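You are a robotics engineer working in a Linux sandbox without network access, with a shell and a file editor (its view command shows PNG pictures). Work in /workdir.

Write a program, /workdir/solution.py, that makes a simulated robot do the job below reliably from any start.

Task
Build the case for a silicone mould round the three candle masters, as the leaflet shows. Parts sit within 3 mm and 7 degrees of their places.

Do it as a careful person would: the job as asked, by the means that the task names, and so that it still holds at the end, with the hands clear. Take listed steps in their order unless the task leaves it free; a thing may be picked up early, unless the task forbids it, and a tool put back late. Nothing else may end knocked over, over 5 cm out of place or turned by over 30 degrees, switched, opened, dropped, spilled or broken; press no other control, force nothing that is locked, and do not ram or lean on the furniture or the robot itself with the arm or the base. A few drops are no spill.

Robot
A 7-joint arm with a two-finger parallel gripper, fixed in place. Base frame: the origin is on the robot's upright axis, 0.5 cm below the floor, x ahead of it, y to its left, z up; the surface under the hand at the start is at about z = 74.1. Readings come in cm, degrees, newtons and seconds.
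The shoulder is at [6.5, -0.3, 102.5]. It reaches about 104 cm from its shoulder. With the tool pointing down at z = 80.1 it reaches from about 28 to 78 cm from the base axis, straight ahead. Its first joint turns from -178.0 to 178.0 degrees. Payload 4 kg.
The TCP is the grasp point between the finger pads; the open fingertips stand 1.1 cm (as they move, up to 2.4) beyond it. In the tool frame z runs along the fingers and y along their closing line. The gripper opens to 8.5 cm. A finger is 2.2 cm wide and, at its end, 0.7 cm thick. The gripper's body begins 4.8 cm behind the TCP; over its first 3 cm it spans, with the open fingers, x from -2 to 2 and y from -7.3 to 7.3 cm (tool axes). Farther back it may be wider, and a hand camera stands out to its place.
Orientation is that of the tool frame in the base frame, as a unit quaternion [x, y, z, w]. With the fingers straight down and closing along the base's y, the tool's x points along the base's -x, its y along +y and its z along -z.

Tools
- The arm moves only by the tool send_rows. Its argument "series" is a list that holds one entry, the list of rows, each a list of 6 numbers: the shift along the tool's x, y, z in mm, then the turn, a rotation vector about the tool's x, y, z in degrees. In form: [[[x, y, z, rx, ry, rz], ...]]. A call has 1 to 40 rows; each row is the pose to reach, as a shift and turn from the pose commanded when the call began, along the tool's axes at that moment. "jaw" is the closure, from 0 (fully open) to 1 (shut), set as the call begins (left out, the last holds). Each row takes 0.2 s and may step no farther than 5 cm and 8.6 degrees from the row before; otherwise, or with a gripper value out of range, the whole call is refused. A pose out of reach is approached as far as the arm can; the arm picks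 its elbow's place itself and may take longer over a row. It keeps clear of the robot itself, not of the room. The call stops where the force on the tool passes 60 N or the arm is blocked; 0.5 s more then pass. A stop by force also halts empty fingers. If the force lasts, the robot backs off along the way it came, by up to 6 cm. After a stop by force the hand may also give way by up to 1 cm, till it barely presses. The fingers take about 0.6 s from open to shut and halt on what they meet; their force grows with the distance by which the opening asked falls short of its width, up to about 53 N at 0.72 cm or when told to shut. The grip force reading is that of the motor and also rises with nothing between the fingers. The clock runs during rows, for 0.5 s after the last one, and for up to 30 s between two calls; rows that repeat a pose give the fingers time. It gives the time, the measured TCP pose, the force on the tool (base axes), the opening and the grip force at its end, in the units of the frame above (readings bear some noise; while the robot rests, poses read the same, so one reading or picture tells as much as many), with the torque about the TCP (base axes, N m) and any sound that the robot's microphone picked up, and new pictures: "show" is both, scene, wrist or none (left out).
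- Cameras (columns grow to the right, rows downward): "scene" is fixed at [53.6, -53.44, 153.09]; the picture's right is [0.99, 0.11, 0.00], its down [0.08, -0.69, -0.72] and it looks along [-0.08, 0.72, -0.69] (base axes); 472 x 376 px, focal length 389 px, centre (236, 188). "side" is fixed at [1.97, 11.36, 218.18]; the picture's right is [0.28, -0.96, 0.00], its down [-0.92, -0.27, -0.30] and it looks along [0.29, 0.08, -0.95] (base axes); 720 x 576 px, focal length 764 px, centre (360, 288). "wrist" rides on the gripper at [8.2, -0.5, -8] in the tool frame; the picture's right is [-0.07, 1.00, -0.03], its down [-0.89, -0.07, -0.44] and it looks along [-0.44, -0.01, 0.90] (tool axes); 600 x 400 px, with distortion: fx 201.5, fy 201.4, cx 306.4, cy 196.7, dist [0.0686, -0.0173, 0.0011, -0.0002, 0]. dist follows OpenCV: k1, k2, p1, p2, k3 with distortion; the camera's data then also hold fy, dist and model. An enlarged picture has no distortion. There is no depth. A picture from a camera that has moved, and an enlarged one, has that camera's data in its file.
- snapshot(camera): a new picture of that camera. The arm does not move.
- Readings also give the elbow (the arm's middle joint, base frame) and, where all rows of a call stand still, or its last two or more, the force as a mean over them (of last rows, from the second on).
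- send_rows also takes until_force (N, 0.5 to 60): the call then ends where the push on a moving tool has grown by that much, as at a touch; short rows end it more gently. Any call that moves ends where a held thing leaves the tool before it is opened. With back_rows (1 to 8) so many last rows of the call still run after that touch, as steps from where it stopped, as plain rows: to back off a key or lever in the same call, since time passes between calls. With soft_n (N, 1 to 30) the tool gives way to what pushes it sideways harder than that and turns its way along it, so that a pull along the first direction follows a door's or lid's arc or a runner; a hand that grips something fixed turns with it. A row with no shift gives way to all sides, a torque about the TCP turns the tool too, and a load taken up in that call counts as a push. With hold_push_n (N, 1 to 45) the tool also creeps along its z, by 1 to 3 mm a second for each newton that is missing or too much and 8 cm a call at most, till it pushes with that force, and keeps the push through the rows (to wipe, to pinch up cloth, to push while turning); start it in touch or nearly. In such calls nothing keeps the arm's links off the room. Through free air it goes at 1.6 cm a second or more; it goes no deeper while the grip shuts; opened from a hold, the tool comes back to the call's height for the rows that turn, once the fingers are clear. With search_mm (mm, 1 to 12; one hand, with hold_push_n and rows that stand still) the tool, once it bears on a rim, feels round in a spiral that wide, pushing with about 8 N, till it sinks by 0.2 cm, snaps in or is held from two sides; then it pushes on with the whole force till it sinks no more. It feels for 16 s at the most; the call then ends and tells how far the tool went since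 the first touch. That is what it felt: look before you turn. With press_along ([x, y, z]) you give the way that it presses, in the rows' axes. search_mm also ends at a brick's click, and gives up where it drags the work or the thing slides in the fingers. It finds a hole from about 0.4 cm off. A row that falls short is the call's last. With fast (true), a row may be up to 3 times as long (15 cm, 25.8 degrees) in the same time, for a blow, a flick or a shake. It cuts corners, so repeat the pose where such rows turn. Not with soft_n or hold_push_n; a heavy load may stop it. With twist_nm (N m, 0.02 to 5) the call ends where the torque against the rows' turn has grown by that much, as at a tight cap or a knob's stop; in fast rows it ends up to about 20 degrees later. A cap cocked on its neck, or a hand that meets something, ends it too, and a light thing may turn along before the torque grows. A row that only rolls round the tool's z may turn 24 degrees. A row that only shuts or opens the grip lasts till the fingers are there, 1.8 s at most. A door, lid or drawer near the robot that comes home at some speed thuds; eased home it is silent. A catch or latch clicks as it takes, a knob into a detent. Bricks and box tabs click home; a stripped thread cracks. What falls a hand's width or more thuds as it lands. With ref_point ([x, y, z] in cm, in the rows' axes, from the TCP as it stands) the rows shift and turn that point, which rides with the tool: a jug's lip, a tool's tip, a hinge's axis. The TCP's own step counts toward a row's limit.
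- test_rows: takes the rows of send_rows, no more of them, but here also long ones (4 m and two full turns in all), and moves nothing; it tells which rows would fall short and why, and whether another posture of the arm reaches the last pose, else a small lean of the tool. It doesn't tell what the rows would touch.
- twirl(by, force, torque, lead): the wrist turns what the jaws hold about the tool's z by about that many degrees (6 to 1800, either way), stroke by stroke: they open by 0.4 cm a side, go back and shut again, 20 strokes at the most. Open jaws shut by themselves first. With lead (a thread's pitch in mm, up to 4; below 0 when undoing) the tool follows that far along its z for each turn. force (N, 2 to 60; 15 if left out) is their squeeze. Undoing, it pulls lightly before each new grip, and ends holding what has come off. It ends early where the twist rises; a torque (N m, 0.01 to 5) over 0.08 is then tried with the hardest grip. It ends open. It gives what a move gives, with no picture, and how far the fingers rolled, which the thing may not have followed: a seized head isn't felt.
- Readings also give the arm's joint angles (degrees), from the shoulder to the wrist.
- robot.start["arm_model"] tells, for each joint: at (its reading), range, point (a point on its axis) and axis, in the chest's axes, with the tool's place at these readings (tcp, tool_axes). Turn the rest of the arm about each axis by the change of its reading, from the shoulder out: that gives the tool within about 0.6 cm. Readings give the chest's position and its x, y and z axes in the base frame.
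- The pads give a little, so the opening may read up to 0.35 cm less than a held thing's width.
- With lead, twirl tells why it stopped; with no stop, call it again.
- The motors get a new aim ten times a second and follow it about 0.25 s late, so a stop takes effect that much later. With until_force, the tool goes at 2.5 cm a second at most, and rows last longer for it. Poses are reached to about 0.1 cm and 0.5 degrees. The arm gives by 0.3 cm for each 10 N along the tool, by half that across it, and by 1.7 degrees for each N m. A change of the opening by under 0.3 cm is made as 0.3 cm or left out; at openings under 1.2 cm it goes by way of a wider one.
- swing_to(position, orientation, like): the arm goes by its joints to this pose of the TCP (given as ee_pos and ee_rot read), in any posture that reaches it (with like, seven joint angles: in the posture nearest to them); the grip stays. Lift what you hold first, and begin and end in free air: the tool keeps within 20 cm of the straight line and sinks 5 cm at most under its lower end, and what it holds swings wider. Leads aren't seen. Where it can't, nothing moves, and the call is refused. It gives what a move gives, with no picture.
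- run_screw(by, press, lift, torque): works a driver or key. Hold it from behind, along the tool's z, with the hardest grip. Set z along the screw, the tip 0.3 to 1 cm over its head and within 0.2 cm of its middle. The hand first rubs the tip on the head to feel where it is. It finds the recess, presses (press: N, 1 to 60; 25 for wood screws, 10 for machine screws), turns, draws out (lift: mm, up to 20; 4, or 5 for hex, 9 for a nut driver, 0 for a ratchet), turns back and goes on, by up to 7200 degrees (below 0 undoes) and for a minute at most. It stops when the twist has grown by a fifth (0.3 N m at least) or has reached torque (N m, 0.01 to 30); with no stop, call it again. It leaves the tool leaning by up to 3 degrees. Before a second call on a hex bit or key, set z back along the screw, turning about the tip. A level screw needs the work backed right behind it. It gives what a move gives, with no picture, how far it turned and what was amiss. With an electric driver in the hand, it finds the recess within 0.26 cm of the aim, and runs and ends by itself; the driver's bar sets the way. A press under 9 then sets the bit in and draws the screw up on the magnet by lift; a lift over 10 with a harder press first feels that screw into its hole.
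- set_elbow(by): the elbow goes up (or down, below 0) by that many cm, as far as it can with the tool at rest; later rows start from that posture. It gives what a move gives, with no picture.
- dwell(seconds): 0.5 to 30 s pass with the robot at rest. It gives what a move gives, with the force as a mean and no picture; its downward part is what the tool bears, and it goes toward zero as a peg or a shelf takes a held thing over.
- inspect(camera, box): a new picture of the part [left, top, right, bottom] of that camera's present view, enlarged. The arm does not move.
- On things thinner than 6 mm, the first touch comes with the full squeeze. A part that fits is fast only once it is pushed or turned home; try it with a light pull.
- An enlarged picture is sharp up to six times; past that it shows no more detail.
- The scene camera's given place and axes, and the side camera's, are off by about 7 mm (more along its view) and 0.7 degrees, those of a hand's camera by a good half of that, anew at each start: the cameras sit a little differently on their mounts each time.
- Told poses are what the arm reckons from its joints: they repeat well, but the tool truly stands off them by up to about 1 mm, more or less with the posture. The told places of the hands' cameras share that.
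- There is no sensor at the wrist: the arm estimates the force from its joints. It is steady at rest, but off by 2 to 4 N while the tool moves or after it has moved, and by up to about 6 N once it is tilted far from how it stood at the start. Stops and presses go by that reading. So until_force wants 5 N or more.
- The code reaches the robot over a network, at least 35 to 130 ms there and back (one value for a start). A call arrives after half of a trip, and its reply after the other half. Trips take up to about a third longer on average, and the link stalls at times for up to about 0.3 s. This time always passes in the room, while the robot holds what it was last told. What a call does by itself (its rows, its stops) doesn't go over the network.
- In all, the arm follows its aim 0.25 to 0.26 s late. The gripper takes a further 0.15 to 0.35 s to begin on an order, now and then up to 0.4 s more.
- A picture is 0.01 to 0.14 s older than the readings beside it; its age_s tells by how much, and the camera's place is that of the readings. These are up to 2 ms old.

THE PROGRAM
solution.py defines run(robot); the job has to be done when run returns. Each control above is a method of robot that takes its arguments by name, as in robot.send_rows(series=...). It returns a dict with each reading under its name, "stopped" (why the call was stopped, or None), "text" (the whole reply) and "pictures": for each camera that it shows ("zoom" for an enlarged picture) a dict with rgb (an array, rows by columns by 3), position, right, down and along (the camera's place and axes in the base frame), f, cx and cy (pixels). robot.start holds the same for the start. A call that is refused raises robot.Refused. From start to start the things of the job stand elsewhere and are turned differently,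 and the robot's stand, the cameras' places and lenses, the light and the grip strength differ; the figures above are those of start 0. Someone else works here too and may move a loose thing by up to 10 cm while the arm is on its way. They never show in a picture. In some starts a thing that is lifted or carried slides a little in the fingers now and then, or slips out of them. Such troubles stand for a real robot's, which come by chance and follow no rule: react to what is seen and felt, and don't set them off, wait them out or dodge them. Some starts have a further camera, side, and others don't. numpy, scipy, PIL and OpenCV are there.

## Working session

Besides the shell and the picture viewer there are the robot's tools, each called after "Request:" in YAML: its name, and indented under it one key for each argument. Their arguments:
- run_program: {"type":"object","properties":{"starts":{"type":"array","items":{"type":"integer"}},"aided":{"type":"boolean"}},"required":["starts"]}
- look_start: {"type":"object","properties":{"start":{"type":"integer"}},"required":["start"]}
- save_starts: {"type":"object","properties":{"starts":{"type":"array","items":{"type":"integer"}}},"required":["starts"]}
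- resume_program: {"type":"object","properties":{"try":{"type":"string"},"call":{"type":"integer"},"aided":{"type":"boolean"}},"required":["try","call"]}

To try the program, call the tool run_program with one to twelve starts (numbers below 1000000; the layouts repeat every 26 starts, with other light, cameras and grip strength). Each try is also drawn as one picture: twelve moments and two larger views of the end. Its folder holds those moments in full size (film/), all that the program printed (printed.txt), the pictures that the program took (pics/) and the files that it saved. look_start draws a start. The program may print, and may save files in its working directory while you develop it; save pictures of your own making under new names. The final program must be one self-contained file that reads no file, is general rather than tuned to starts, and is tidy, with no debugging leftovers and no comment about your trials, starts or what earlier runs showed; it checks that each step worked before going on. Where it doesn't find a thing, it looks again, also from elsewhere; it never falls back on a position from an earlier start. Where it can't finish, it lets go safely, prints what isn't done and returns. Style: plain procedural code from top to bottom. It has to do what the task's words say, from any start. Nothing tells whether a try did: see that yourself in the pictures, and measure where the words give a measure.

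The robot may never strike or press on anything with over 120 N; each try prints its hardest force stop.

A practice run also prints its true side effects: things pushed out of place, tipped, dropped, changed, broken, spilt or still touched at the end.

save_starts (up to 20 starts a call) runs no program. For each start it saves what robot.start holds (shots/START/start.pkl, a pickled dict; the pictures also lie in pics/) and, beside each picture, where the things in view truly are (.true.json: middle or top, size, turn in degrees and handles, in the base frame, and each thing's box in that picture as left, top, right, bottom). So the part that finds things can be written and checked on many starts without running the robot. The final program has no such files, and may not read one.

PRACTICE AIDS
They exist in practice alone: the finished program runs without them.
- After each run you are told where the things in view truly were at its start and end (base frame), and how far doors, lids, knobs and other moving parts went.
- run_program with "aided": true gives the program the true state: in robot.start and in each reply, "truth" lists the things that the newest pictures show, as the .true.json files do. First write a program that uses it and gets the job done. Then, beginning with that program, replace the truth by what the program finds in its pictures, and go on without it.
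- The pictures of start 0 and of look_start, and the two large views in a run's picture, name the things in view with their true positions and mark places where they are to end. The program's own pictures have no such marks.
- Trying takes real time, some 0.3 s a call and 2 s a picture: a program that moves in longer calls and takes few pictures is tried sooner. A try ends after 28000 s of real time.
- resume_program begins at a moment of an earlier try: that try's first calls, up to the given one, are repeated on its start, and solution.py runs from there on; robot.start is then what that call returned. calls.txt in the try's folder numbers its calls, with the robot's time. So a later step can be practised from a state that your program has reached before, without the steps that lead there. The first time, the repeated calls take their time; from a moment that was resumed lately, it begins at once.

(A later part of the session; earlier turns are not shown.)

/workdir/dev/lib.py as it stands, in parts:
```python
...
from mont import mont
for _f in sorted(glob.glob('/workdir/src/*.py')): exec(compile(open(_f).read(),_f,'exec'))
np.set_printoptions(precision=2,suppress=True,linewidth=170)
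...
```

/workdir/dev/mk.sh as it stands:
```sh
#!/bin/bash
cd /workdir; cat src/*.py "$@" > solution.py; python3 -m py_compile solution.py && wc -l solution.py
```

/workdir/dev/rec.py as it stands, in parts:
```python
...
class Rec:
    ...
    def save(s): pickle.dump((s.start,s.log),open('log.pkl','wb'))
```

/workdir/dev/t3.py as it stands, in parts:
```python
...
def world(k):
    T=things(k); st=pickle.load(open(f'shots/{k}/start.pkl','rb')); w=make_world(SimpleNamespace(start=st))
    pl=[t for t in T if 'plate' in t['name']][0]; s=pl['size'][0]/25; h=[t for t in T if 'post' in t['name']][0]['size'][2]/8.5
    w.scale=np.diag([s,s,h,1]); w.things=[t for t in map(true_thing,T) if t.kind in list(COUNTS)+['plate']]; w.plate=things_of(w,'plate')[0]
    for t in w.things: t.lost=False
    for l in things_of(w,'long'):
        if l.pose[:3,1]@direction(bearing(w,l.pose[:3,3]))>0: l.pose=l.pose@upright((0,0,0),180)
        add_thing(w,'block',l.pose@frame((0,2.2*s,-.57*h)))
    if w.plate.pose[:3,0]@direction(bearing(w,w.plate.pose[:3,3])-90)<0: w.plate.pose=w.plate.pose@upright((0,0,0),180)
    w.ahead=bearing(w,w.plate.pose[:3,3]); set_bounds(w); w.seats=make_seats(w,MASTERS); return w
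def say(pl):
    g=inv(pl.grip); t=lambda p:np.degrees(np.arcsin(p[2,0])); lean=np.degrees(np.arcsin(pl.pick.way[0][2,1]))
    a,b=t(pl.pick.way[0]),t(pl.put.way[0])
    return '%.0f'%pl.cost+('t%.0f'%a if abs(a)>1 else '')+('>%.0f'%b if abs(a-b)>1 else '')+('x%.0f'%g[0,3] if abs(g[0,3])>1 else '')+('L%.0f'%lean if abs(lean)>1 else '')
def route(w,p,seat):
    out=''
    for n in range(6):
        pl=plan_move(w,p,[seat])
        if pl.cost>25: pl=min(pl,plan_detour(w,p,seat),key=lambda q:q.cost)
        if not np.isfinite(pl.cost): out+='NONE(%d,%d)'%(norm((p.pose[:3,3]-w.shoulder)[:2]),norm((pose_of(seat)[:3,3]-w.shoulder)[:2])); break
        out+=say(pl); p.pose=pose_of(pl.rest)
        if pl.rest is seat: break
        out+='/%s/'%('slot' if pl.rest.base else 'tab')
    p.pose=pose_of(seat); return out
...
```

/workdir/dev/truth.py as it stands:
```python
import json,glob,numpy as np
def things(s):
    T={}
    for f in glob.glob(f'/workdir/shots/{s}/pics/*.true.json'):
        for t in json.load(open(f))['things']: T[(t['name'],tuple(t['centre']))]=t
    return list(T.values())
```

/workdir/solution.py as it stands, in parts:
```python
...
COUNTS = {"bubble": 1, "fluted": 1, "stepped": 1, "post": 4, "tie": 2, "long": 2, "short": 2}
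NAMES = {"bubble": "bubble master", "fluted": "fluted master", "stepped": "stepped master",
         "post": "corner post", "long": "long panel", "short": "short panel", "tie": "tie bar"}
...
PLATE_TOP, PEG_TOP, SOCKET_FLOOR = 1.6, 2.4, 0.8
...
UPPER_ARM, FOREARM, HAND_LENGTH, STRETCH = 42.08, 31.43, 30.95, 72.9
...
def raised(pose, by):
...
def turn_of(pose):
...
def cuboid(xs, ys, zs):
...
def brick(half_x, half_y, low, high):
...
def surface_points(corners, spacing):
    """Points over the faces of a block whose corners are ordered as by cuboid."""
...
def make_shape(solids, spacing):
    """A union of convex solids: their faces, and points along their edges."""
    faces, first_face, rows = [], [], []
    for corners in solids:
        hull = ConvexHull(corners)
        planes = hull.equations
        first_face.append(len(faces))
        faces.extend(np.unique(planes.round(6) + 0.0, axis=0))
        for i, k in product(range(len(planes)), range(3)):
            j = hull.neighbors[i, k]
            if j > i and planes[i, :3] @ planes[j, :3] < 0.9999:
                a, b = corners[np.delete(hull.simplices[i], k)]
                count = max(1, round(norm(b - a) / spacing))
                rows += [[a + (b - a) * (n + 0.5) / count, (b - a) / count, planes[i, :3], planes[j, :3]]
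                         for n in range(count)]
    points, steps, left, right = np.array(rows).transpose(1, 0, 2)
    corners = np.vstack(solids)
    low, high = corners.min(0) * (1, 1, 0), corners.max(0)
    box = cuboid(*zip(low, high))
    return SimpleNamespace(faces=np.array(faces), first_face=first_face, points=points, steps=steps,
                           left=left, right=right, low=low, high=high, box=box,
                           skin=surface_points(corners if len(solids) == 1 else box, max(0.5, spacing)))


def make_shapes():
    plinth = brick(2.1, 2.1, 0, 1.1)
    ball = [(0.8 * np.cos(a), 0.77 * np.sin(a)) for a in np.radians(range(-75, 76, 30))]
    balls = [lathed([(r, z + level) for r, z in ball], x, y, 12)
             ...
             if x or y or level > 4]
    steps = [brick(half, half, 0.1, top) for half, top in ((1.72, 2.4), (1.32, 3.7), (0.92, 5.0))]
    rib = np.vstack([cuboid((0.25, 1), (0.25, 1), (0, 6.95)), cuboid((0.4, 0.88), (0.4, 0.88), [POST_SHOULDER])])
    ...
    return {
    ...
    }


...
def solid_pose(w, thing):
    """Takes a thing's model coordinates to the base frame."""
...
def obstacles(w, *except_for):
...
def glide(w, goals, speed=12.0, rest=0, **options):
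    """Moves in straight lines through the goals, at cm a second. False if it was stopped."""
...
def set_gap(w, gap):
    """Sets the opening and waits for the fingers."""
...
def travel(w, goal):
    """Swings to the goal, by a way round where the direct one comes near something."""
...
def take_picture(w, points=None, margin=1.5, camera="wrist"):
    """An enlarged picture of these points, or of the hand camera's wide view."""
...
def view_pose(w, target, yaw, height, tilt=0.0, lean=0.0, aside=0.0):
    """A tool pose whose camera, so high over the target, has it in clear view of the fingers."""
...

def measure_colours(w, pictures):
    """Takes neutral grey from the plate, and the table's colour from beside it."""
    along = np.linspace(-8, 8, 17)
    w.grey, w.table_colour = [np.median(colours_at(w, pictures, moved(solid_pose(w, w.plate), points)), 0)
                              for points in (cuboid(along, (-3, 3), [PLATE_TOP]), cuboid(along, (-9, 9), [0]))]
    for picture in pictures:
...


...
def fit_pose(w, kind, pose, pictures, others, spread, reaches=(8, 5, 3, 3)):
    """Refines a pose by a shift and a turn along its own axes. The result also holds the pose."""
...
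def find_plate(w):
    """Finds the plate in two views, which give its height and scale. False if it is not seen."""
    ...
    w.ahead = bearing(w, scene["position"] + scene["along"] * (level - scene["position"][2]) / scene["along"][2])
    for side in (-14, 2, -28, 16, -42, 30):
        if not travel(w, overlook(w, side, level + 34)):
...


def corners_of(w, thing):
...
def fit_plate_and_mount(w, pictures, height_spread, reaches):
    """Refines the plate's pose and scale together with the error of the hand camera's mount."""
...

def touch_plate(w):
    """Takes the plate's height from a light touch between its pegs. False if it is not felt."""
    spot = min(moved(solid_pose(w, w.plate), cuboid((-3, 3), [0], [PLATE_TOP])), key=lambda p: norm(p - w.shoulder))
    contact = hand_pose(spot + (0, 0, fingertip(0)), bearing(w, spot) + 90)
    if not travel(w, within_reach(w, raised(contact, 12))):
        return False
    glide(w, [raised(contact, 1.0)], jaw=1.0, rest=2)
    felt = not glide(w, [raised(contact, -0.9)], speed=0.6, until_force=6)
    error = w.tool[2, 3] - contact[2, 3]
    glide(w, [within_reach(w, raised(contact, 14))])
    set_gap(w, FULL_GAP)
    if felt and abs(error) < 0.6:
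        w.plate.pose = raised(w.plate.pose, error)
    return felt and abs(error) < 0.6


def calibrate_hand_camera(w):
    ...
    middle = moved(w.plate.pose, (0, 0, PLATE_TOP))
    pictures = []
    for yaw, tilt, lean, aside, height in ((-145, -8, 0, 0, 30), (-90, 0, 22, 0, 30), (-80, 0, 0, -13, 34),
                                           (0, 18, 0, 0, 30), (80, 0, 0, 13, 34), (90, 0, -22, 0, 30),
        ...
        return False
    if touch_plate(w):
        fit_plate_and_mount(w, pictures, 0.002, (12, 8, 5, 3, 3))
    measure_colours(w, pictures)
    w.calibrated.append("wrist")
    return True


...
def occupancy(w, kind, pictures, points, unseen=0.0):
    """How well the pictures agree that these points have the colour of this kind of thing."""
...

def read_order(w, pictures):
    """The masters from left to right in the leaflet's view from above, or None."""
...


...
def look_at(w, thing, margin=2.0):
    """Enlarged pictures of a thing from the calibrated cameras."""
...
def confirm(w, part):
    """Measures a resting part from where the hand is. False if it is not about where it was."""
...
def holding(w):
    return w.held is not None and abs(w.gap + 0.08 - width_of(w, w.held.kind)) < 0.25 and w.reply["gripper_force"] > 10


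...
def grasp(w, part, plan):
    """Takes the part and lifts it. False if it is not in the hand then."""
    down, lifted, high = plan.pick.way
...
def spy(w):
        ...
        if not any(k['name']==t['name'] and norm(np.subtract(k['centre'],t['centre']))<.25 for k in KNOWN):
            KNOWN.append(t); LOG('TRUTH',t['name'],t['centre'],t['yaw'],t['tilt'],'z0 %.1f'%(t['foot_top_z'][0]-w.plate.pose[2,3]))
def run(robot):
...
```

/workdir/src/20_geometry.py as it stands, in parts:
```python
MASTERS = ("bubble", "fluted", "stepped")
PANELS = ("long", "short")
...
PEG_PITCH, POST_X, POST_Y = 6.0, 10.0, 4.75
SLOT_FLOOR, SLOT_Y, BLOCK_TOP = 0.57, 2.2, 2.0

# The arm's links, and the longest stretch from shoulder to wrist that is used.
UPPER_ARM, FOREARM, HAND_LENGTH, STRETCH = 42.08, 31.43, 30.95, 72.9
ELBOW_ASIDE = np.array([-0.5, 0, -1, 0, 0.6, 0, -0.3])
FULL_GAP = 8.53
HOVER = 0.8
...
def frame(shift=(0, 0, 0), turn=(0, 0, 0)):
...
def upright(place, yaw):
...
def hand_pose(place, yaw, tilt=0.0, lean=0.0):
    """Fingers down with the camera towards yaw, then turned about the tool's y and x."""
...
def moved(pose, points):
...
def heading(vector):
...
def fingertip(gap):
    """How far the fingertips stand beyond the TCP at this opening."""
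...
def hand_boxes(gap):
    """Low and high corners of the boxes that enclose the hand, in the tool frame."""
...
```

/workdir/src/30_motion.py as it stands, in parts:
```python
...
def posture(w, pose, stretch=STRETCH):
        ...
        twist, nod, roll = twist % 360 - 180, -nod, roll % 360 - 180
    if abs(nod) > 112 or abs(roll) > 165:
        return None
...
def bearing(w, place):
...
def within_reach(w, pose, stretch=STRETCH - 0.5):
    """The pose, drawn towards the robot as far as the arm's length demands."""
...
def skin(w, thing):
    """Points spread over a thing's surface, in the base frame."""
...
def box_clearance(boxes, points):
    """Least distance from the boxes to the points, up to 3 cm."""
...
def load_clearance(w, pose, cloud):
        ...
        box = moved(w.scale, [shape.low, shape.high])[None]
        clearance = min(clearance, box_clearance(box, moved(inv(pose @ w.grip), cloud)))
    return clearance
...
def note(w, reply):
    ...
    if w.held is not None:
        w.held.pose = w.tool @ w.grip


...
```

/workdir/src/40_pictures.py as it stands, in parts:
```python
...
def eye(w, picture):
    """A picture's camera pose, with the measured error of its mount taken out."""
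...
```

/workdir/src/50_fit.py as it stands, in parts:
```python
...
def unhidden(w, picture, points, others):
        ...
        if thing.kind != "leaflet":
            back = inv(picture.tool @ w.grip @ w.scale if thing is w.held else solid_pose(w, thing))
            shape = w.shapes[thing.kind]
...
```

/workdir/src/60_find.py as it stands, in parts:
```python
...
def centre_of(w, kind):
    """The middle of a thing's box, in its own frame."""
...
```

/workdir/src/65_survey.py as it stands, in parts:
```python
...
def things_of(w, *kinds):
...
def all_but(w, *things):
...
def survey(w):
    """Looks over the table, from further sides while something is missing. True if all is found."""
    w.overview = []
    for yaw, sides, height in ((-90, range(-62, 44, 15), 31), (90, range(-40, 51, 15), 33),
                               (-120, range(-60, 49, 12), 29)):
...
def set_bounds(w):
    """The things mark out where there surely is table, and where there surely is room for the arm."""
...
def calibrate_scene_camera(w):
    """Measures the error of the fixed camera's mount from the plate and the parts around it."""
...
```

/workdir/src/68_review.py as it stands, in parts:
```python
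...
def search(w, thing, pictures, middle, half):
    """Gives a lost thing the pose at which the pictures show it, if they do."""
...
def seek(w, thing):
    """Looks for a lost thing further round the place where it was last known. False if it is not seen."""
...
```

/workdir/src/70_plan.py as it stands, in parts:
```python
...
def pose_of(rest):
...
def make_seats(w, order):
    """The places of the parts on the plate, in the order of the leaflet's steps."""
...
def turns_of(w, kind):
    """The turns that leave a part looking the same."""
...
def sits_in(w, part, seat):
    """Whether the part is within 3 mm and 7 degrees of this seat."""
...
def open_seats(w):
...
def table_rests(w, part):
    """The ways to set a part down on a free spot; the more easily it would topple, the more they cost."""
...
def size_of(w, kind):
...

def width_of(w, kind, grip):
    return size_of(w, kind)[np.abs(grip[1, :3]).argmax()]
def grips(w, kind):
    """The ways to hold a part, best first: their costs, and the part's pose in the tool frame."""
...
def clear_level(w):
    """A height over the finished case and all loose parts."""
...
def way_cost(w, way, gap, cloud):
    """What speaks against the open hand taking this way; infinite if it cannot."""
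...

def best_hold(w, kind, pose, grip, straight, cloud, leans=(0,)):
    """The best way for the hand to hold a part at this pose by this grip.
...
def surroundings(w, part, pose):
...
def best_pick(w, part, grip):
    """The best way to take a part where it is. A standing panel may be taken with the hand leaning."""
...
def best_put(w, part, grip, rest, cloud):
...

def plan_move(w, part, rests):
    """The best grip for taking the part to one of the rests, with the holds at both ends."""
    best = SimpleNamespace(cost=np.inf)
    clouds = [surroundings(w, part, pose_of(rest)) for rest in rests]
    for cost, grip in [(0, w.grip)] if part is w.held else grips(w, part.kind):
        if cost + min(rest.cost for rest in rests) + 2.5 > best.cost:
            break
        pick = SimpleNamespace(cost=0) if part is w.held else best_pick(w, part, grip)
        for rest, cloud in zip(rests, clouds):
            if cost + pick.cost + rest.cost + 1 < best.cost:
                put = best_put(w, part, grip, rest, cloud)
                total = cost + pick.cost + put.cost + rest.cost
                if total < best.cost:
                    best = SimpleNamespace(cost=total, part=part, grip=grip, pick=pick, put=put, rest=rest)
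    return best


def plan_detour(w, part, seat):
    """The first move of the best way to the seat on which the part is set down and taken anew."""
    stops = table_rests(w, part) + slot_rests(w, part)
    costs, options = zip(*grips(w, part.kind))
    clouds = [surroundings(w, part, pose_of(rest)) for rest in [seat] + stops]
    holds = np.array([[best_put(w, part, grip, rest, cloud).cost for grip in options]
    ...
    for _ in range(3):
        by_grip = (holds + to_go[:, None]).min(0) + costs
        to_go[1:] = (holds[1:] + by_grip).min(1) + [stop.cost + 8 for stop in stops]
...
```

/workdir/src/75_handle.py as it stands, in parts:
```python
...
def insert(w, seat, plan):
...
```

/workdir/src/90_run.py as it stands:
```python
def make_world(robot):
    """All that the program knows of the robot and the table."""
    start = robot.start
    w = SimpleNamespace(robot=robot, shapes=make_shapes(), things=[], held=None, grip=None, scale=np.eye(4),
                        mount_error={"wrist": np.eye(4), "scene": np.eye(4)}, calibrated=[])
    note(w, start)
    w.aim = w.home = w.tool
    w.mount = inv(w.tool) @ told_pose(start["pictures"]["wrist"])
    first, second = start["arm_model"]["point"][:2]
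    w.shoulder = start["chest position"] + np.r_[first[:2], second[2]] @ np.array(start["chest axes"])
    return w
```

```bash
cd /workdir && ls src && cat > dev/t5.py <<'EOF'
from t3 import *
for k,kind in ((6,'fluted'),(14,'bubble'),(22,'stepped'),(23,'tie'),(25,'tie')):
    w=world(k); p=max(things_of(w,kind),key=lambda t:norm(t.pose[:3,3]-w.shoulder)); b=bearing(w,p.pose[:3,3])
    print(k,kind,'r %.0f az %.0f yaw-rel %.0f z %.0f'%(norm((p.pose[:3,3]-w.shoulder)[:2]),b,(heading(p.pose[:3,0])-b+90)%180-90,p.pose[2,3]),np.diag(w.scale)[1:3])
    for t in all_but(w,p):
        d=norm(skin(w,t)[:,:2]-p.pose[:2,3],axis=1).min()
        if d<12: print('    ',t.kind,'%.1f'%d,moved(inv(p.pose),skin(w,t)[norm(skin(w,t)[:,:2]-p.pose[:2,3],axis=1).argmin()])[:2])
    print('   ',[('%.0f'%np.degrees(np.arcsin(inv(g)[2,0])),round(c,1)) for _,g in grips(w,kind) if np.isfinite(c:=best_pick(w,p,g).cost)])
    print('   tilts',sorted({round(np.degrees(np.arcsin(inv(g)[2,0]))) for _,g in grips(w,kind)}))
EOF
python3 dev/t5.py
```

```text
10_head.py
20_geometry.py
30_motion.py
40_pictures.py
45_colour.py
50_fit.py
55_plate.py
60_find.py
62_leaflet.py
63_fallen.py
65_survey.py
68_review.py
70_plan.py
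75_handle.py
90_run.py
6 fluted r 78 az 95 yaw-rel 76 z 75 [1.13 0.94]
     long 7.3 [1.96 7.01]
     block 5.2 [1.78 4.86]
    []
   tilts [-52, -45, -37, -30, -15, -7, 0, 5, 10, 17, 25, 33, 40, 47, 55, 62]
14 bubble r 85 az 73 yaw-rel 69 z 75 [0.9  1.08]
     long 6.5 [-0.09 -6.47]
     short 10.4 [ -0.91 -10.35]
     block 5.0 [-0.34 -5.02]
    []
   tilts [-52, -45, -37, -30, -15, -7, 0, 5, 10, 17, 25, 33, 40, 47, 55, 62]
22 stepped r 53 az 6 yaw-rel -22 z 85 [1.08 1.14]
     plate 11.4 [ 9.96 -5.51]
     post 5.1 [ 5.05 -0.4 ]
     post 5.1 [-0.84  5.04]
     long 11.0 [ -4.27 -10.19]
     short 8.3 [-7.48 -3.56]
     block 4.5 [-2.04 -4.07]
    []
   tilts [-52, -45, -37, -30, -15, -7, 0, 5, 10, 17, 25, 33, 40, 47, 55, 62]
23 tie r 86 az -17 yaw-rel -75 z 75 [1.13 0.95]
    []
   tilts [-52, -45, -37, -30, -15, -7, 0, 5, 10, 17, 25, 33, 40, 47, 55, 62]
25 tie r 84 az -26 yaw-rel -68 z 76 [1.   0.99]
    []
   tilts [-52, -45, -37, -30, -15, -7, 0, 5, 10, 17, 25, 33, 40, 47, 55, 62]
```

```bash
cd /workdir && cat > dev/ed.py <<'EOF'
def sub(f,a,b):
    import glob
    f=glob.glob('/workdir/src/%s*'%f)[0] if '/' not in f else f
    s=open(f).read(); assert s.count(a)==1,(f,a,s.count(a)); open(f,'w').write(s.replace(a,b))
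def put(name,text):
    """replace top-level function `name` (in whichever src file) by text"""
    import glob,re
    for f in sorted(glob.glob('/workdir/src/*.py')):
        s=open(f).read(); m=re.search(r'^def %s\(.*?(?=^def |^# ---|\Z)'%name,s,re.S|re.M)
        if m: open(f,'w').write(s[:m.start()]+(text.strip('\n')+'\n\n\n' if text.strip() else '')+s[m.end():]); return
    raise KeyError(name)
EOF
python3 - <<'EOF'
import sys; sys.path.insert(0,'dev')
from ed import *
put('width_of','')
put('grips','''
def grip_sites(w, kind, tilt):
    """Where a part can be held with the hand at this tilt.

    A site is its cost, the part's width there, the part's stance, a point in that stance, and how far
    beyond the point the fingertips reach.
    """
    length, width, top = size_of(w, kind)
    sine = np.sin(np.radians(tilt))
    low = 0.25 + 0.9 * abs(sine)
    standing, on_side = np.eye(4), frame((0, top / 2, width / 2), (90, 0, 0))
    if kind == "post":
        return [(cost, width, standing, (0, 0, top - 3.2), bite) for cost, bite in ((0, 1.6), (4, 0))]
    if kind in MASTERS:
        x, half, z = moved(w.scale, HEADS[kind])
        return [(0, width, standing, (sine, 0, low), 0)] + [
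            (8, 2 * half, upright((0, 0, 0), yaw), (x + sine, 0, z + low), 0)
            for yaw in ((0, 30, -30) if kind == "fluted" else (0,))]
    sites = []
    for share in (0, -0.12, 0.12, -0.25, 0.25, -0.36, 0.36):
        cost, x = 10 * abs(share), share * length
        if kind == "tie":
            sites += [(cost, width, standing, (x + sine, 0, low), 0), (cost, top, on_side, (x + sine, 0, low), 0)]
        else:
            sites += [(cost, width, standing, (x, 0, top - 1), 1.0), (cost + 4, width, standing, (x, 0, top - 1), 0.2),
                      (cost + 4, top, on_side, (x, 0, 1.1 * abs(sine)), 0)]
    return sites


def grips(w, kind):
    """The ways to hold a part, best first: cost, width, and the part's pose in the tool frame."""
    options = []
    for tilt in (-52, -45, -37, -30, -15, -7, 0, 5, 10, 17, 25, 33, 40, 47, 55, 62):
        for cost, width, stance, point, bite in grip_sites(w, kind, tilt):
            pose = inv(hand_pose(point, 0, tilt) @ frame((0, 0, bite - fingertip(width)))) @ stance
            body = hand_boxes(width)[[3, 7, 8, 9, 10, 11, 12]]
            if box_clearance(body, moved(pose @ w.scale, w.shapes[kind].skin)) > 0.3:
                options.append(SimpleNamespace(cost=cost + abs(tilt) / (12 if tilt > 0 else 8), width=width, pose=pose))
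    return sorted(options, key=lambda grip: grip.cost)
''')
put('best_hold','''
def best_hold(w, kind, pose, grip, straight, cloud, askew=((0, 0),)):
    """The best way for the hand to hold a part at this pose by this grip, leaning or turned as askew allows.

    The way leads straight out by so much, then on till the part and the fingers are clear.
    """
    best = SimpleNamespace(cost=np.inf)
    pads = frame((0, 0, fingertip(grip.width) - 0.8))
    own = moved(pose @ w.scale, w.shapes[kind].skin)
    tips_touch = kind in PANELS and grip.width > 1
    cloud = np.vstack([own, cloud - (0, 0, 0.3 * tips_touch)])
    for turn in turns_of(w, kind):
        square = pose @ turn @ inv(grip.pose)
        out = straight * ((0, 0, 1) - square[2, 1] * square[:3, 1])
        rise = max(clear_level(w) - own[:, 2].min(), own[:, 2].max() + 4 - square[2, 3], straight)
        for (lean, skew), play in product(askew if square[2, 2] < -0.3 else (), (2.0, 0.9)):
            penalty = abs(lean) + abs(skew) / 3
            if penalty + 2 / play < best.cost:
                tool = square @ pads @ frame(turn=(lean, 0, 0) + skew * square[2, :3]) @ inv(pads)
                way = [tool, frame(out) @ tool, within_reach(w, frame((*out[:2], rise)) @ tool)]
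                gap = min(grip.width + play + abs(skew) / 10, FULL_GAP)
                cost = penalty + way_cost(w, way, gap, cloud)
                if cost < best.cost:
                    best = SimpleNamespace(cost=cost, way=way, gap=gap, turn=turn)
    return best
''')
put('best_pick','''
def best_pick(w, part, grip, cloud):
    """The best way to take a part. A standing panel leans, and a lying bar turns, to suit the closing fingers."""
    straight, askew = 1.0, [(0, 0)]
    if grip.width < 1:
        straight, askew = 2.2, [(lean, 0) for lean in (0, 2, -2, 4, -4, 6, -6, 9, -9)]
    elif grip.width < 3 and np.ptp(skin(w, part)[:, 2]) < 3:
        askew = [(0, skew) for skew in (0, 25, -25, 38, -38, 50, -50)]
    return best_hold(w, part.kind, part.pose, grip, straight, cloud, askew)
''')
put('plan_move','''
def plan_move(w, part, rests):
    """The best grip for taking the part to one of the rests, with the holds at both ends."""
    best = SimpleNamespace(cost=np.inf)
    around, *clouds = [surroundings(w, part, pose) for pose in [part.pose] + [pose_of(rest) for rest in rests]]
    for grip in [w.grip] if part is w.held else grips(w, part.kind):
        if grip.cost + min(rest.cost for rest in rests) + 2.5 > best.cost:
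            break
        pick = SimpleNamespace(cost=0) if part is w.held else best_pick(w, part, grip, around)
        for rest, cloud in zip(rests, clouds):
            cost = grip.cost + pick.cost + rest.cost
            if cost + 1 < best.cost:
                put = best_put(w, part, grip, rest, cloud)
                if cost + put.cost < best.cost:
                    best = SimpleNamespace(cost=cost + put.cost, part=part, grip=grip, pick=pick, put=put, rest=rest)
    return best
''')
sub('70','''    costs, options = zip(*grips(w, part.kind))
''','''    options = grips(w, part.kind)
''')
sub('70','.min(0) + costs','.min(0) + [grip.cost for grip in options]')
sub('20','''SLOT_FLOOR, SLOT_Y, BLOCK_TOP = 0.57, 2.2, 2.0
''','''SLOT_FLOOR, SLOT_Y, BLOCK_TOP = 0.57, 2.2, 2.0
# Where a master is held if its plinth is out of reach: place across, half width, lowest height.
HEADS = {"bubble": (-0.64, 2.07, 3.2), "fluted": (0, 1.9, 3.0), "stepped": (0, 0.92, 3.7)}
''')
sub('30','moved(inv(pose @ w.grip), cloud)','moved(inv(pose @ w.grip.pose), cloud)')
sub('30','w.tool @ w.grip\n','w.tool @ w.grip.pose\n')
sub('50','picture.tool @ w.grip @','picture.tool @ w.grip.pose @')
sub('dev/t3.py','inv(pl.grip)','inv(pl.grip.pose)')
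sub('dev/t3.py',"+('L%.0f'","+('w%.1f'%pl.grip.width if pl.grip.cost>=4 else '')+('L%.0f'")
EOF
timeout 550 python3 dev/t3.py 6 14 22 23 25
cat > dev/t6.py <<'EOF'
from t3 import *
rng=np.random.default_rng(int(sys.argv[1]))
for n in range(int(sys.argv[2])):
  for kind,stance in (('post',(0,90,0)),('bubble',(0,91,0)),('stepped',(0,106,0)),('tie',(90,0,0)),('long',(90,0,0)),('short',(90,0,0))):
    k=rng.integers(26); w=world(k); t0=time.time()
    for seat in w.seats:
        if seat.kind==kind: break
        c=[p for p in things_of(w,seat.kind) if not p.placed]
        if c: c[0].pose=pose_of(seat); c[0].placed=True
    p=things_of(w,kind)[0]; turn=frame(turn=stance)@frame(-centre_of(w,kind)); low=moved(turn@w.scale,w.shapes[kind].points)[:,2].min()
    z=w.plate.pose[2,3]-low
    if kind in PANELS:
        b=min(things_of(w,'block'),key=lambda b:norm(b.pose[:3,3]-p.pose[:3,3])); c=moved(b.pose,(0,-2 if kind=='long' else 1,0))
        p.pose=upright((*c[:2],z+2*w.scale[2,2]),heading(b.pose[:3,0])+rng.uniform(-4,4))@turn
    else: p.pose=upright((*p.pose[:2,3],z),rng.uniform(0,360))@turn
    print(k,kind,'r%.0f'%norm((p.pose[:3,3]-w.shoulder)[:2]),route(w,p,seat),'%.0fs'%(time.time()-t0),flush=True)
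EOF
timeout 500 python3 dev/t6.py 0 4
```

```text
 6 fl14t17w4.3 st7 4s
14 bu13t25x-1w3.7 lo11t40x-3w0.4L2 sh7t10 sh11t25 10s
22 stNONE(52,39) ti6t40 5s
23 ti18t40 3s
25 ti13t33 3s
22 post r47 NONE(47,37) 2s
16 bubble r51 11t-36>55x-1w4.0 0s
1 stepped r49 NONE(49,62) 3s
0 tie r44 27t33>-57/tab/6t-43>47x-1 7s
13 long r60 30t25>-65x-7w7.0/slot/8t-57>33x-3 18s
15 short r70 46t40>-50x-1w6.4/slot/25t53>-37x2w0.4/slot/5t5 44s
14 post r45 NONE(45,58) 2s
24 bubble r37 8t54>-37w4.1 0s
10 stepped r48 NONE(47,54) 2s
22 tie r55 28t33>-57/tab/8t-28>62x-1w2.2 9s
22 long r58 29t25>-65x-8w7.3/slot/6t-65>25 13s
4 short r66 32t40>-50x-1w6.1/slot/12t60>-30x1w0.5 18s
2 post r45 23t45>-45x2w1.9 0s
7 bubble r87 NONE(86,66) 4s
0 stepped r56 NONE(55,62) 2s
3 tie r71 27t40>-50/tab/6t-50>40 9s
6 long r61 34t25>-65x-9w6.0/slot/6t-65>25 15s
16 short r68 37t47>-43x-2w5.9/slot/15t60>-30w0.4 23s
20 post r58 NONE(57,61) 2s
25 bubble r66 NONE(65,60) 4s
21 stepped r62 NONE(62,49) 3s
17 tie r63 31t33>-57/tab/8t-28>62x-1w2.0 10s
15 long r72 31t25>-65x-7w6.4/slot/7t60>-30 15s
18 short r74 45t-30>60w6.0/slot/24t-50>40/slot/9t10x-1 38s
```

```bash
cd /workdir && python3 - <<'EOF'
import sys; sys.path.insert(0,'dev')
from ed import *
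sub('70','(-52, -45, -37, -30, -15, -7, 0, 5, 10, 17, 25, 33, 40, 47, 55, 62)','(-90, -72, -60, -52, -45, -37, -30, -15, -7, 0, 5, 10, 17, 25, 33, 40, 47, 55, 62, 75, 90)')
sub('30','abs(roll) > 165','abs(roll) > 170')
sub('dev/t6.py',"    k=rng.integers(26);","    if kind not in sys.argv[3].split(','): continue\n    k=rng.integers(26);")
sub('dev/t6.py',"    print(k,kind,","    cl=surroundings(w,p,p.pose); picks=[round(np.degrees(np.arctan2(g.pose[0,2],-g.pose[2,2]))) for g in grips(w,kind) if np.isfinite(best_pick(w,p,g,cl).cost)] if kind not in PANELS else ''\n    print(k,kind,'dir %.0f'%((heading(p.pose[:3,2])-bearing(w,p.pose[:3,3])+180)%360-180),sorted(set(picks)),")
EOF
timeout 500 python3 dev/t6.py 0 7 post,stepped,bubble
```

```text
22 post dir 94 [-90, -72, -60, 75, 90] r47 36x-2w2.2/tab/13t-35>55x-2w2.2 3s
16 bubble dir -59 [-90, -72, -60, -52, -45, 55, 62, 75, 90] r51 11t-36>55x-1w4.0 0s
1 stepped dir -133 [-90, -72, -60, 75, 90] r49 29t-31>53x-1w3.8/tab/3t-22>0 3s
0 post dir -36 [-90, 90] r47 49x-2w2.1/tab/13t45>-45x2w2.1 2s
13 bubble dir -172 [-90, -72, 75] r58 26t-16>-15x-1w3.7/tab/8t53>-37w3.7 5s
15 stepped dir 131 [-90, -72, 75, 90] r43 28t-31>53x-1w4.0/tab/3t-22>0 3s
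14 post dir -119 [90] r45 36x-2w1.8/tab/11t-28>62x-2w1.8 3s
24 bubble dir -51 [-90, -72, -60, -52, -45, -37, 55, 62, 75, 90] r37 8t54>-37w4.1 0s
10 stepped dir 20 [-90, 90] r48 27t-16>0x-1w4.4/tab/8t53>-37w4.4 3s
22 post dir -111 [-90, -60, -52, -45, 55, 62, 90] r48 28t45>-45x2w2.2 3s
22 bubble dir -108 [-90, -72, -60, -52, -45, -37, 55, 62, 75, 90] r69 8t54>-37w4.6 0s
4 stepped dir 110 [-90, -72, 75, 90] r54 28t-16>0x-1w4.8/tab/8t-35>55w4.8 3s
2 post dir 136 [-90, -72, -60, -52, -45, 55, 62, 75, 90] r45 23t45>-45x2w1.9 0s
7 bubble dir -50 [] r87 NONE(86,66) 5s
0 stepped dir -163 [-90, -72, -60, 75, 90] r56 26t-31>-15x-1w4.4/tab/8t53>-37w4.4 2s
3 post dir -139 [-90, 75, 90] r58 37x-2w1.8/tab/11t-35>55x-2w1.8 3s
6 bubble dir 50 [-90, -72, -60, -52, -45, -37, 55, 62, 75, 90] r44 12t54>-37w4.8 0s
16 stepped dir -39 [-90, 90] r63 46t-16>0x-1w4.0/tab/27t-35>33x-1w4.0/tab/3t-22>0 7s
20 post dir -132 [-90, -72, 75, 90] r58 58x-2w2.0/tab/24t-35>55x-2w2.0/tab/2 5s
25 bubble dir -156 [-90, -72, 75, 90] r66 27t-16>-15x-1w4.2/tab/8t-35>55x-1w4.2 5s
21 stepped dir 52 [-90, 90] r62 28t-16>0x-1w3.9/tab/8t53>-37w3.9 4s
```

```bash
cd /workdir && cp src/75_handle.py dev/old_75_handle.txt && cat > src/75_handle.py <<'EOF'
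# ---------------------------------------------------------------- handling

def holding(w):
    return w.held is not None and w.gap > 0.4 * w.grip.width and w.reply["gripper_force"] > 10


def rise(w):
    """Draws the hand up till it, and what it holds, is clear of the things under it."""
    cloud = obstacles(w)
    top = cloud[norm(cloud[:, :2] - w.aim[:2, 3], axis=1) < 8, 2].max(initial=0)
    lowest = moved(w.aim, (0, 0, fingertip(0)))[2]
    if w.held is not None:
        lowest = min(lowest, skin(w, w.held)[:, 2].min())
    by = max(clear_level(w), top + 2) - lowest
    if by > 0:
        glide(w, [within_reach(w, raised(w.aim, step), STRETCH) for step in (min(by, 3.5), by)], speed=8)


def let_go(w, gap):
    """Opens the fingers so far, draws the hand up and opens it fully."""
    w.held = None
    set_gap(w, gap)
    rise(w)
    set_gap(w, FULL_GAP)


def still_there(w, part):
    """Whether the hand camera shows the part where the fingers are about to close."""
    picture = take_picture(w, corners_of(w, part))
    result = fit_pose(w, part.kind, part.pose, [picture], all_but(w, part), (0.2, 0.2, 0.2, 2, 2, 2), (14, 9, 6, 4))
    LOG('still', result.values, result.on_edge, result.in_view)
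    return result.share > 0.45 or result.in_view.sum() < 25


def pick_up(w, plan):
    """Takes the part and lifts it. False if it is not in the hand then."""
    part, grip = plan.part, plan.grip
    if not travel(w, plan.pick.way[2]) or not confirm(w, part, look_at(w, part)):
        return False
    pick = best_pick(w, part, grip, surroundings(w, part, part.pose))
    if np.isinf(pick.cost):
        return False
    down, lifted, high = pick.way
    if norm(turn_of(inv(w.aim) @ high)) > 10 and not travel(w, high):
        return False
    set_gap(w, pick.gap)
    if glide(w, [high, lifted, down], until_force=12) and still_there(w, part):
        set_gap(w, 0)
        w.held, w.grip = part, grip
        if holding(w) and abs(w.gap - grip.width) < 0.2 + 0.15 * grip.width and glide(w, [lifted, high], speed=8):
            return True
    LOG('GRASP FAILED', w.reply["stopped"], w.gap, w.tool[2, 3] - down[2, 3])
    if holding(w):
        glide(w, [down], until_force=7)
    let_go(w, pick.gap)
    return False


def measure_hold(w, rest):
    """Measures the held part, and gives the pose of its rest as the hand sees it; None if that has moved."""
    part, error = w.held, np.eye(4)
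    if rest.base is not None:
        picture = take_picture(w, corners_of(w, rest.base), 1.0)
        seen = fit_pose(w, rest.base.kind, rest.base.pose, [picture], all_but(w, rest.base),
                        (0.1, 0.1, 0.04, 0.02, 0.02, 0.2), (6, 4, 3))
        LOG('base', seen.values[[0, 1, 2, 5]], seen.on_edge, seen.in_view)
        if seen.share > 0.5:
            error = seen.pose @ inv(rest.base.pose)
        elif not confirm(w, rest.base, look_at(w, rest.base)):
            return None
    pictures, others = look_at(w, part, 1.0), all_but(w, part)
    for picture in pictures[1:]:
        picture.told = error @ picture.told
    across = np.abs(w.grip.pose[1, :3]).round()
    firm = fit_pose(w, part.kind, w.tool @ w.grip.pose, pictures, others, (0.06,) * 3 + (0.5,) * 3, (8, 5, 4))
    slid = fit_pose(w, part.kind, w.tool @ w.grip.pose, pictures, others, np.r_[0.6 - 0.54 * across, 1 + 4 * across],
                    (40, 28, 18, 12, 8, 5, 4))
    result = slid if slid.share > firm.share + 0.07 else firm
    LOG('hold', 'SLID' if result is slid else '', result.values, result.on_edge, result.in_view)
    w.grip.pose = inv(w.tool) @ result.pose
    return error @ pose_of(rest)


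def line_up(w, rest, turn):
    """Brings the held part right over its rest. Gives the part's pose in the rest, or None."""
    goal = pose_of(rest) @ turn
    for _ in range(4):
        hover = raised(goal, rest.depth + HOVER) @ inv(w.grip.pose)
        seen = measure_hold(w, rest) if glide(w, [hover], until_force=12) and holding(w) else None
        if seen is None:
            return None
        goal = seen @ turn
        correction = norm((raised(goal, rest.depth + HOVER) @ inv(w.grip.pose) - hover)[:3, 3])
        if correction < 0.25:
            return goal
        if np.isinf(best_put(w, w.held, w.grip, rest, surroundings(w, w.held, goal)).cost):
            return None
    return None


def put_down(w, plan):
    """Sets the held part into its rest and lets go. False if it is not seen there afterwards."""
    part, rest = plan.part, plan.rest
    if not travel(w, plan.put.way[2]) or not holding(w):
        return False
    for nudge in ((0, 0), (0, 0.12), (0, -0.12), (0.12, 0), (-0.12, 0)):
        goal = line_up(w, rest, plan.put.turn)
        if goal is None:
            return False
        aim = goal @ frame((*nudge, 0)) @ inv(w.grip.pose)
        glide(w, [raised(aim, rest.depth + HOVER / 2)], speed=3)
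        glide(w, [raised(aim, -0.6)], speed=2, until_force=7)
        LOG('down', (w.reply["stopped"] or '')[:30], (inv(goal) @ part.pose)[:3, 3], w.reply["force"], w.gap)
        if not holding(w):
            return False
        if part.pose[2, 3] - goal[2, 3] < (1.0 if rest.base is None else 0.25):
            part.pose = pose_of(rest) @ plan.put.turn
            let_go(w, plan.put.gap)
            return confirm(w, part, look_at(w, part))
    return False


# ---------------------------------------------------------------- the job

def next_move(w, seat, regrasp):
    """The best move towards filling this seat. A part that was begun with comes first."""
    parts = [part for part in things_of(w, seat.kind) if not any(sits_in(w, part, other) for other in w.seats)]
    parts = [part for part in parts if part is w.held] or [part for part in parts if part.begun] or parts
    parts = [part for part in parts if not part.lost] or [part for part in parts if seek(w, part)]
    plans = [] if regrasp else [plan_move(w, part, [seat]) for part in parts]
    if min([plan.cost for plan in plans], default=np.inf) > 25:
        plans += [plan_detour(w, part, seat) for part in parts]
    plans = [plan for plan in plans if np.isfinite(plan.cost)]
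    return min(plans, key=lambda plan: plan.cost + norm(plan.part.pose[:3, 3] - w.shoulder) / 20, default=None)


def fill(w, seat):
    """Brings a part into this seat, looking round and trying again after each setback. False if it gave up."""
    blocked = 0
    for _ in range(16):
        plan = next_move(w, seat, regrasp=blocked > 1)
        LOG('==', seat.kind, w.reply['time_s'], plan and SAY(plan, seat))
        if plan is None:
            return False
        plan.part.begun = True
        went_well = (w.held is not None or pick_up(w, plan)) and put_down(w, plan)
        blocked = blocked + 1 if holding(w) else 0
        if holding(w):
            rise(w)
        elif w.held is not None:
            LOG('LOST', w.reply["stopped"], w.gap)
            let_go(w, plan.put.gap)
        if not went_well or (plan.rest is seat and not sits_in(w, plan.part, seat)):
            review(w, plan.part.pose[:3, 3])
        if w.held is None and not any(seat is other for other in open_seats(w)):
            return True
    return False


def build(w):
    """Fills the seats in their order, then looks the case over and mends what is amiss."""
    for _ in range(2 * len(w.seats)):
        if not open_seats(w):
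            review(w, w.plate.pose[:3, 3])
        if not open_seats(w) or not seek(w, w.plate) or not fill(w, open_seats(w)[0]):
            return


def withdraw(w):
    """Sets down whatever is still held, and takes the hand back to where it began."""
    if holding(w):
        plan = plan_move(w, w.held, table_rests(w, w.held))
        if np.isfinite(plan.cost):
            put_down(w, plan)
    if holding(w):
        glide(w, [raised(w.aim, -30)], until_force=7)
    if w.held is not None:
        let_go(w, w.grip.width + 1)
    travel(w, w.home)


EOF
cat >> src/90_run.py <<'EOF'
def run(robot):
    w = make_world(robot)
    if not find_plate(w):
        print("Nothing is built: the plate was not found.")
    elif not survey(w):
        missing = [NAMES[kind] for kind, count in COUNTS.items() if len(things_of(w, kind)) < count]
        print("Nothing is built. Not found:", ", ".join(missing) or "the leaflet")
    elif (order := read_leaflet(w)) is None:
        print("Nothing is built: the leaflet could not be read.")
    else:
        set_bounds(w)
        calibrate_scene_camera(w)
        w.seats = make_seats(w, order)
        LOG(order, w.calibrated, np.diag(w.scale), dump(w, 'w0.pkl'))
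        build(w)
        undone = [NAMES[seat.kind] for seat in open_seats(w)]
        print("Not in place: " + ", ".join(undone) if undone else "The case is built.")
    withdraw(w)
EOF
python3 - <<'EOF'
import sys; sys.path.insert(0,'dev')
from ed import *
sub('60','lost=False','lost=False, begun=False')
sub('20','''    box = cuboid(*zip(low, high))
''','''    box = cuboid(*zip(low, high))
    blocks = solids if all(len(solid) == 8 for solid in solids) else [box]
''')
sub('20','surface_points(corners if len(solids) == 1 else box, max(0.5, spacing)))','np.vstack([surface_points(block, max(0.5, spacing)) for block in blocks]))')
sub('20','''    steps = [brick(half, half, 0.1, top) for half, top in ((1.72, 2.4), (1.32, 3.7), (0.92, 5.0))]''','''    steps = [brick(half, half, top - 1.5, top) for half, top in ((1.72, 2.4), (1.32, 3.7), (0.92, 5.0))]''')
put('read_order','''
def read_leaflet(w):
    """The masters from left to right in the leaflet's view from above, or None. Turns the plate's axes to match."""
    if w.plate.pose[:3, 0] @ w.leaflet.pose[:3, 0] < 0:
        w.plate.pose = w.plate.pose @ upright((0, 0, 0), 180)
    points = moved(w.leaflet.pose, cuboid(np.arange(10.5, 18.5, 0.1), [0], np.arange(4, 9.5, 0.1)))
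    middle = points.mean(0)
    for yaw, tilt, lean in ((0, 50, 0), (-90, 0, -20), (90, 0, 20)):
        if travel(w, view_pose(w, middle, bearing(w, middle) + yaw, 30, tilt, lean, lean)):
            pictures = [take_picture(w, points)]
            inks = {kind: ndimage.uniform_filter(occupancy(w, kind, pictures, points).reshape(80, -1), 11)
                    for kind in MASTERS}
            LOG('ink', [(round(float(i.max()), 2), int(i.max(1).argmax())) for i in inks.values()])
            if all(ink.max() > 0.2 for ink in inks.values()):
                return sorted(MASTERS, key=lambda kind: inks[kind].max(1).argmax())
    return None
''')
put('touch_plate','''
def touch_plate(w):
    """Takes the plate's height from a light touch between its pegs. False if it is not seen and felt there."""
    spot = min(moved(solid_pose(w, w.plate), cuboid((-3, 3), [0], [PLATE_TOP])), key=lambda p: norm(p - w.shoulder))
    contact = hand_pose(spot + (0, 0, fingertip(0)), bearing(w, spot) + 90)
    if not travel(w, within_reach(w, raised(contact, 12))):
        return False
    glide(w, [raised(contact, 1.6)], jaw=1.0, rest=2, until_force=12)
    felt = still_there(w, w.plate) and not glide(w, [raised(contact, -0.9)], speed=0.6, until_force=6)
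    error = w.tool[2, 3] - contact[2, 3]
    LOG('touch', felt, error)
    glide(w, [within_reach(w, raised(contact, 14))])
    set_gap(w, FULL_GAP)
    w.plate.pose = raised(w.plate.pose, error)
    return felt and abs(error) < 0.6
''')
sub('55','''    if touch_plate(w):
        fit_plate_and_mount(w, pictures, 0.002, (12, 8, 5, 3, 3))
    measure_colours(w, pictures)
    w.calibrated.append("wrist")
    return True
''','''    measure_colours(w, pictures)
    w.calibrated = ["wrist"]
    return touch_plate(w) and fit_plate_and_mount(w, pictures, 0.002, (12, 8, 5, 3, 3))
''')
sub('55','for side in (-14, 2, -28, 16, -42, 30):','for side in (-14, -6, 2, -28, 16, -42, 30):')
sub('65','''    w.overview = []
''','''    pictures = []
''')
s=open('src/65_survey.py').read().replace('w.overview','pictures'); open('src/65_survey.py','w').write(s)
EOF
cat > dev/h4.py <<'EOF'

np.set_printoptions(precision=2,suppress=True,linewidth=250)
LOGF=open('log.txt','w')
def LOG(*a): print('[%d]'%len(ROB.log),*[round(float(x),2) if isinstance(x,float) else x for x in a],file=LOGF,flush=True)
def dump(w,name='w.pkl'):
    d={k:v for k,v in vars(w).items() if k not in('robot','shapes')}
    d['robot']=SimpleNamespace(start={**w.robot.start})
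    pickle.dump(d,open(name,'wb')); return ''
def SAY(pl,seat):
    g=inv(pl.grip.pose); t=lambda p:np.degrees(np.arcsin(p[2,:2])).round()
    return 'cost %.0f pick %s put %s x%.1f w%.1f r%.0f -> %s'%(pl.cost,t(pl.pick.way[0]) if hasattr(pl.pick,'way') else 'held',t(pl.put.way[0]),g[0,3],pl.grip.width,norm((pl.part.pose[:3,3]-W.shoulder)[:2]),'seat' if pl.rest is seat else ('SLOT' if pl.rest.base else 'TABLE')+str(pose_of(pl.rest)[2,:3]))
KNOWN=[]
def spy(w):
    if not KNOWN: return
    for c in ('side','scene'):
        if c in w.robot.start['pictures']: break
    for t in w.robot.snapshot(camera=c).get('truth') or []:
        if not any(k['name']==t['name'] and norm(np.subtract(k['centre'],t['centre']))<.25 for k in KNOWN):
            KNOWN.append(t); z=t['foot_top_z'][0]-w.plate.pose[2,3]
            if t['name'] not in('leaflet','white tray') and (t['tilt']>1 or z<.65): LOG('TRUTH',t['name'],t['centre'],t['yaw'],t['tilt'],'z0 %.1f'%z)
_run,_mw,_rv=run,make_world,review
def make_world(robot):
    global W
    W=_mw(robot); return W
def review(w,place,half=17.0):
    LOG('REVIEW',place); dump(w,'wr%d.pkl'%len(ROB.log)); _rv(w,place,half); spy(w)
def run(robot):
    global ROB
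    ROB=Rec(robot); KNOWN.extend(robot.start.get('truth') or [])
    try: _run(ROB)
    finally: ROB.save(); dump(W)
EOF
dev/mk.sh dev/rec.py dev/h4.py && python3 -m pyflakes solution.py 2>/dev/null | head; timeout 200 python3 dev/t3.py 22
```

```text
1587 solution.py
22 st13w2.0 ti6t40 3s
```

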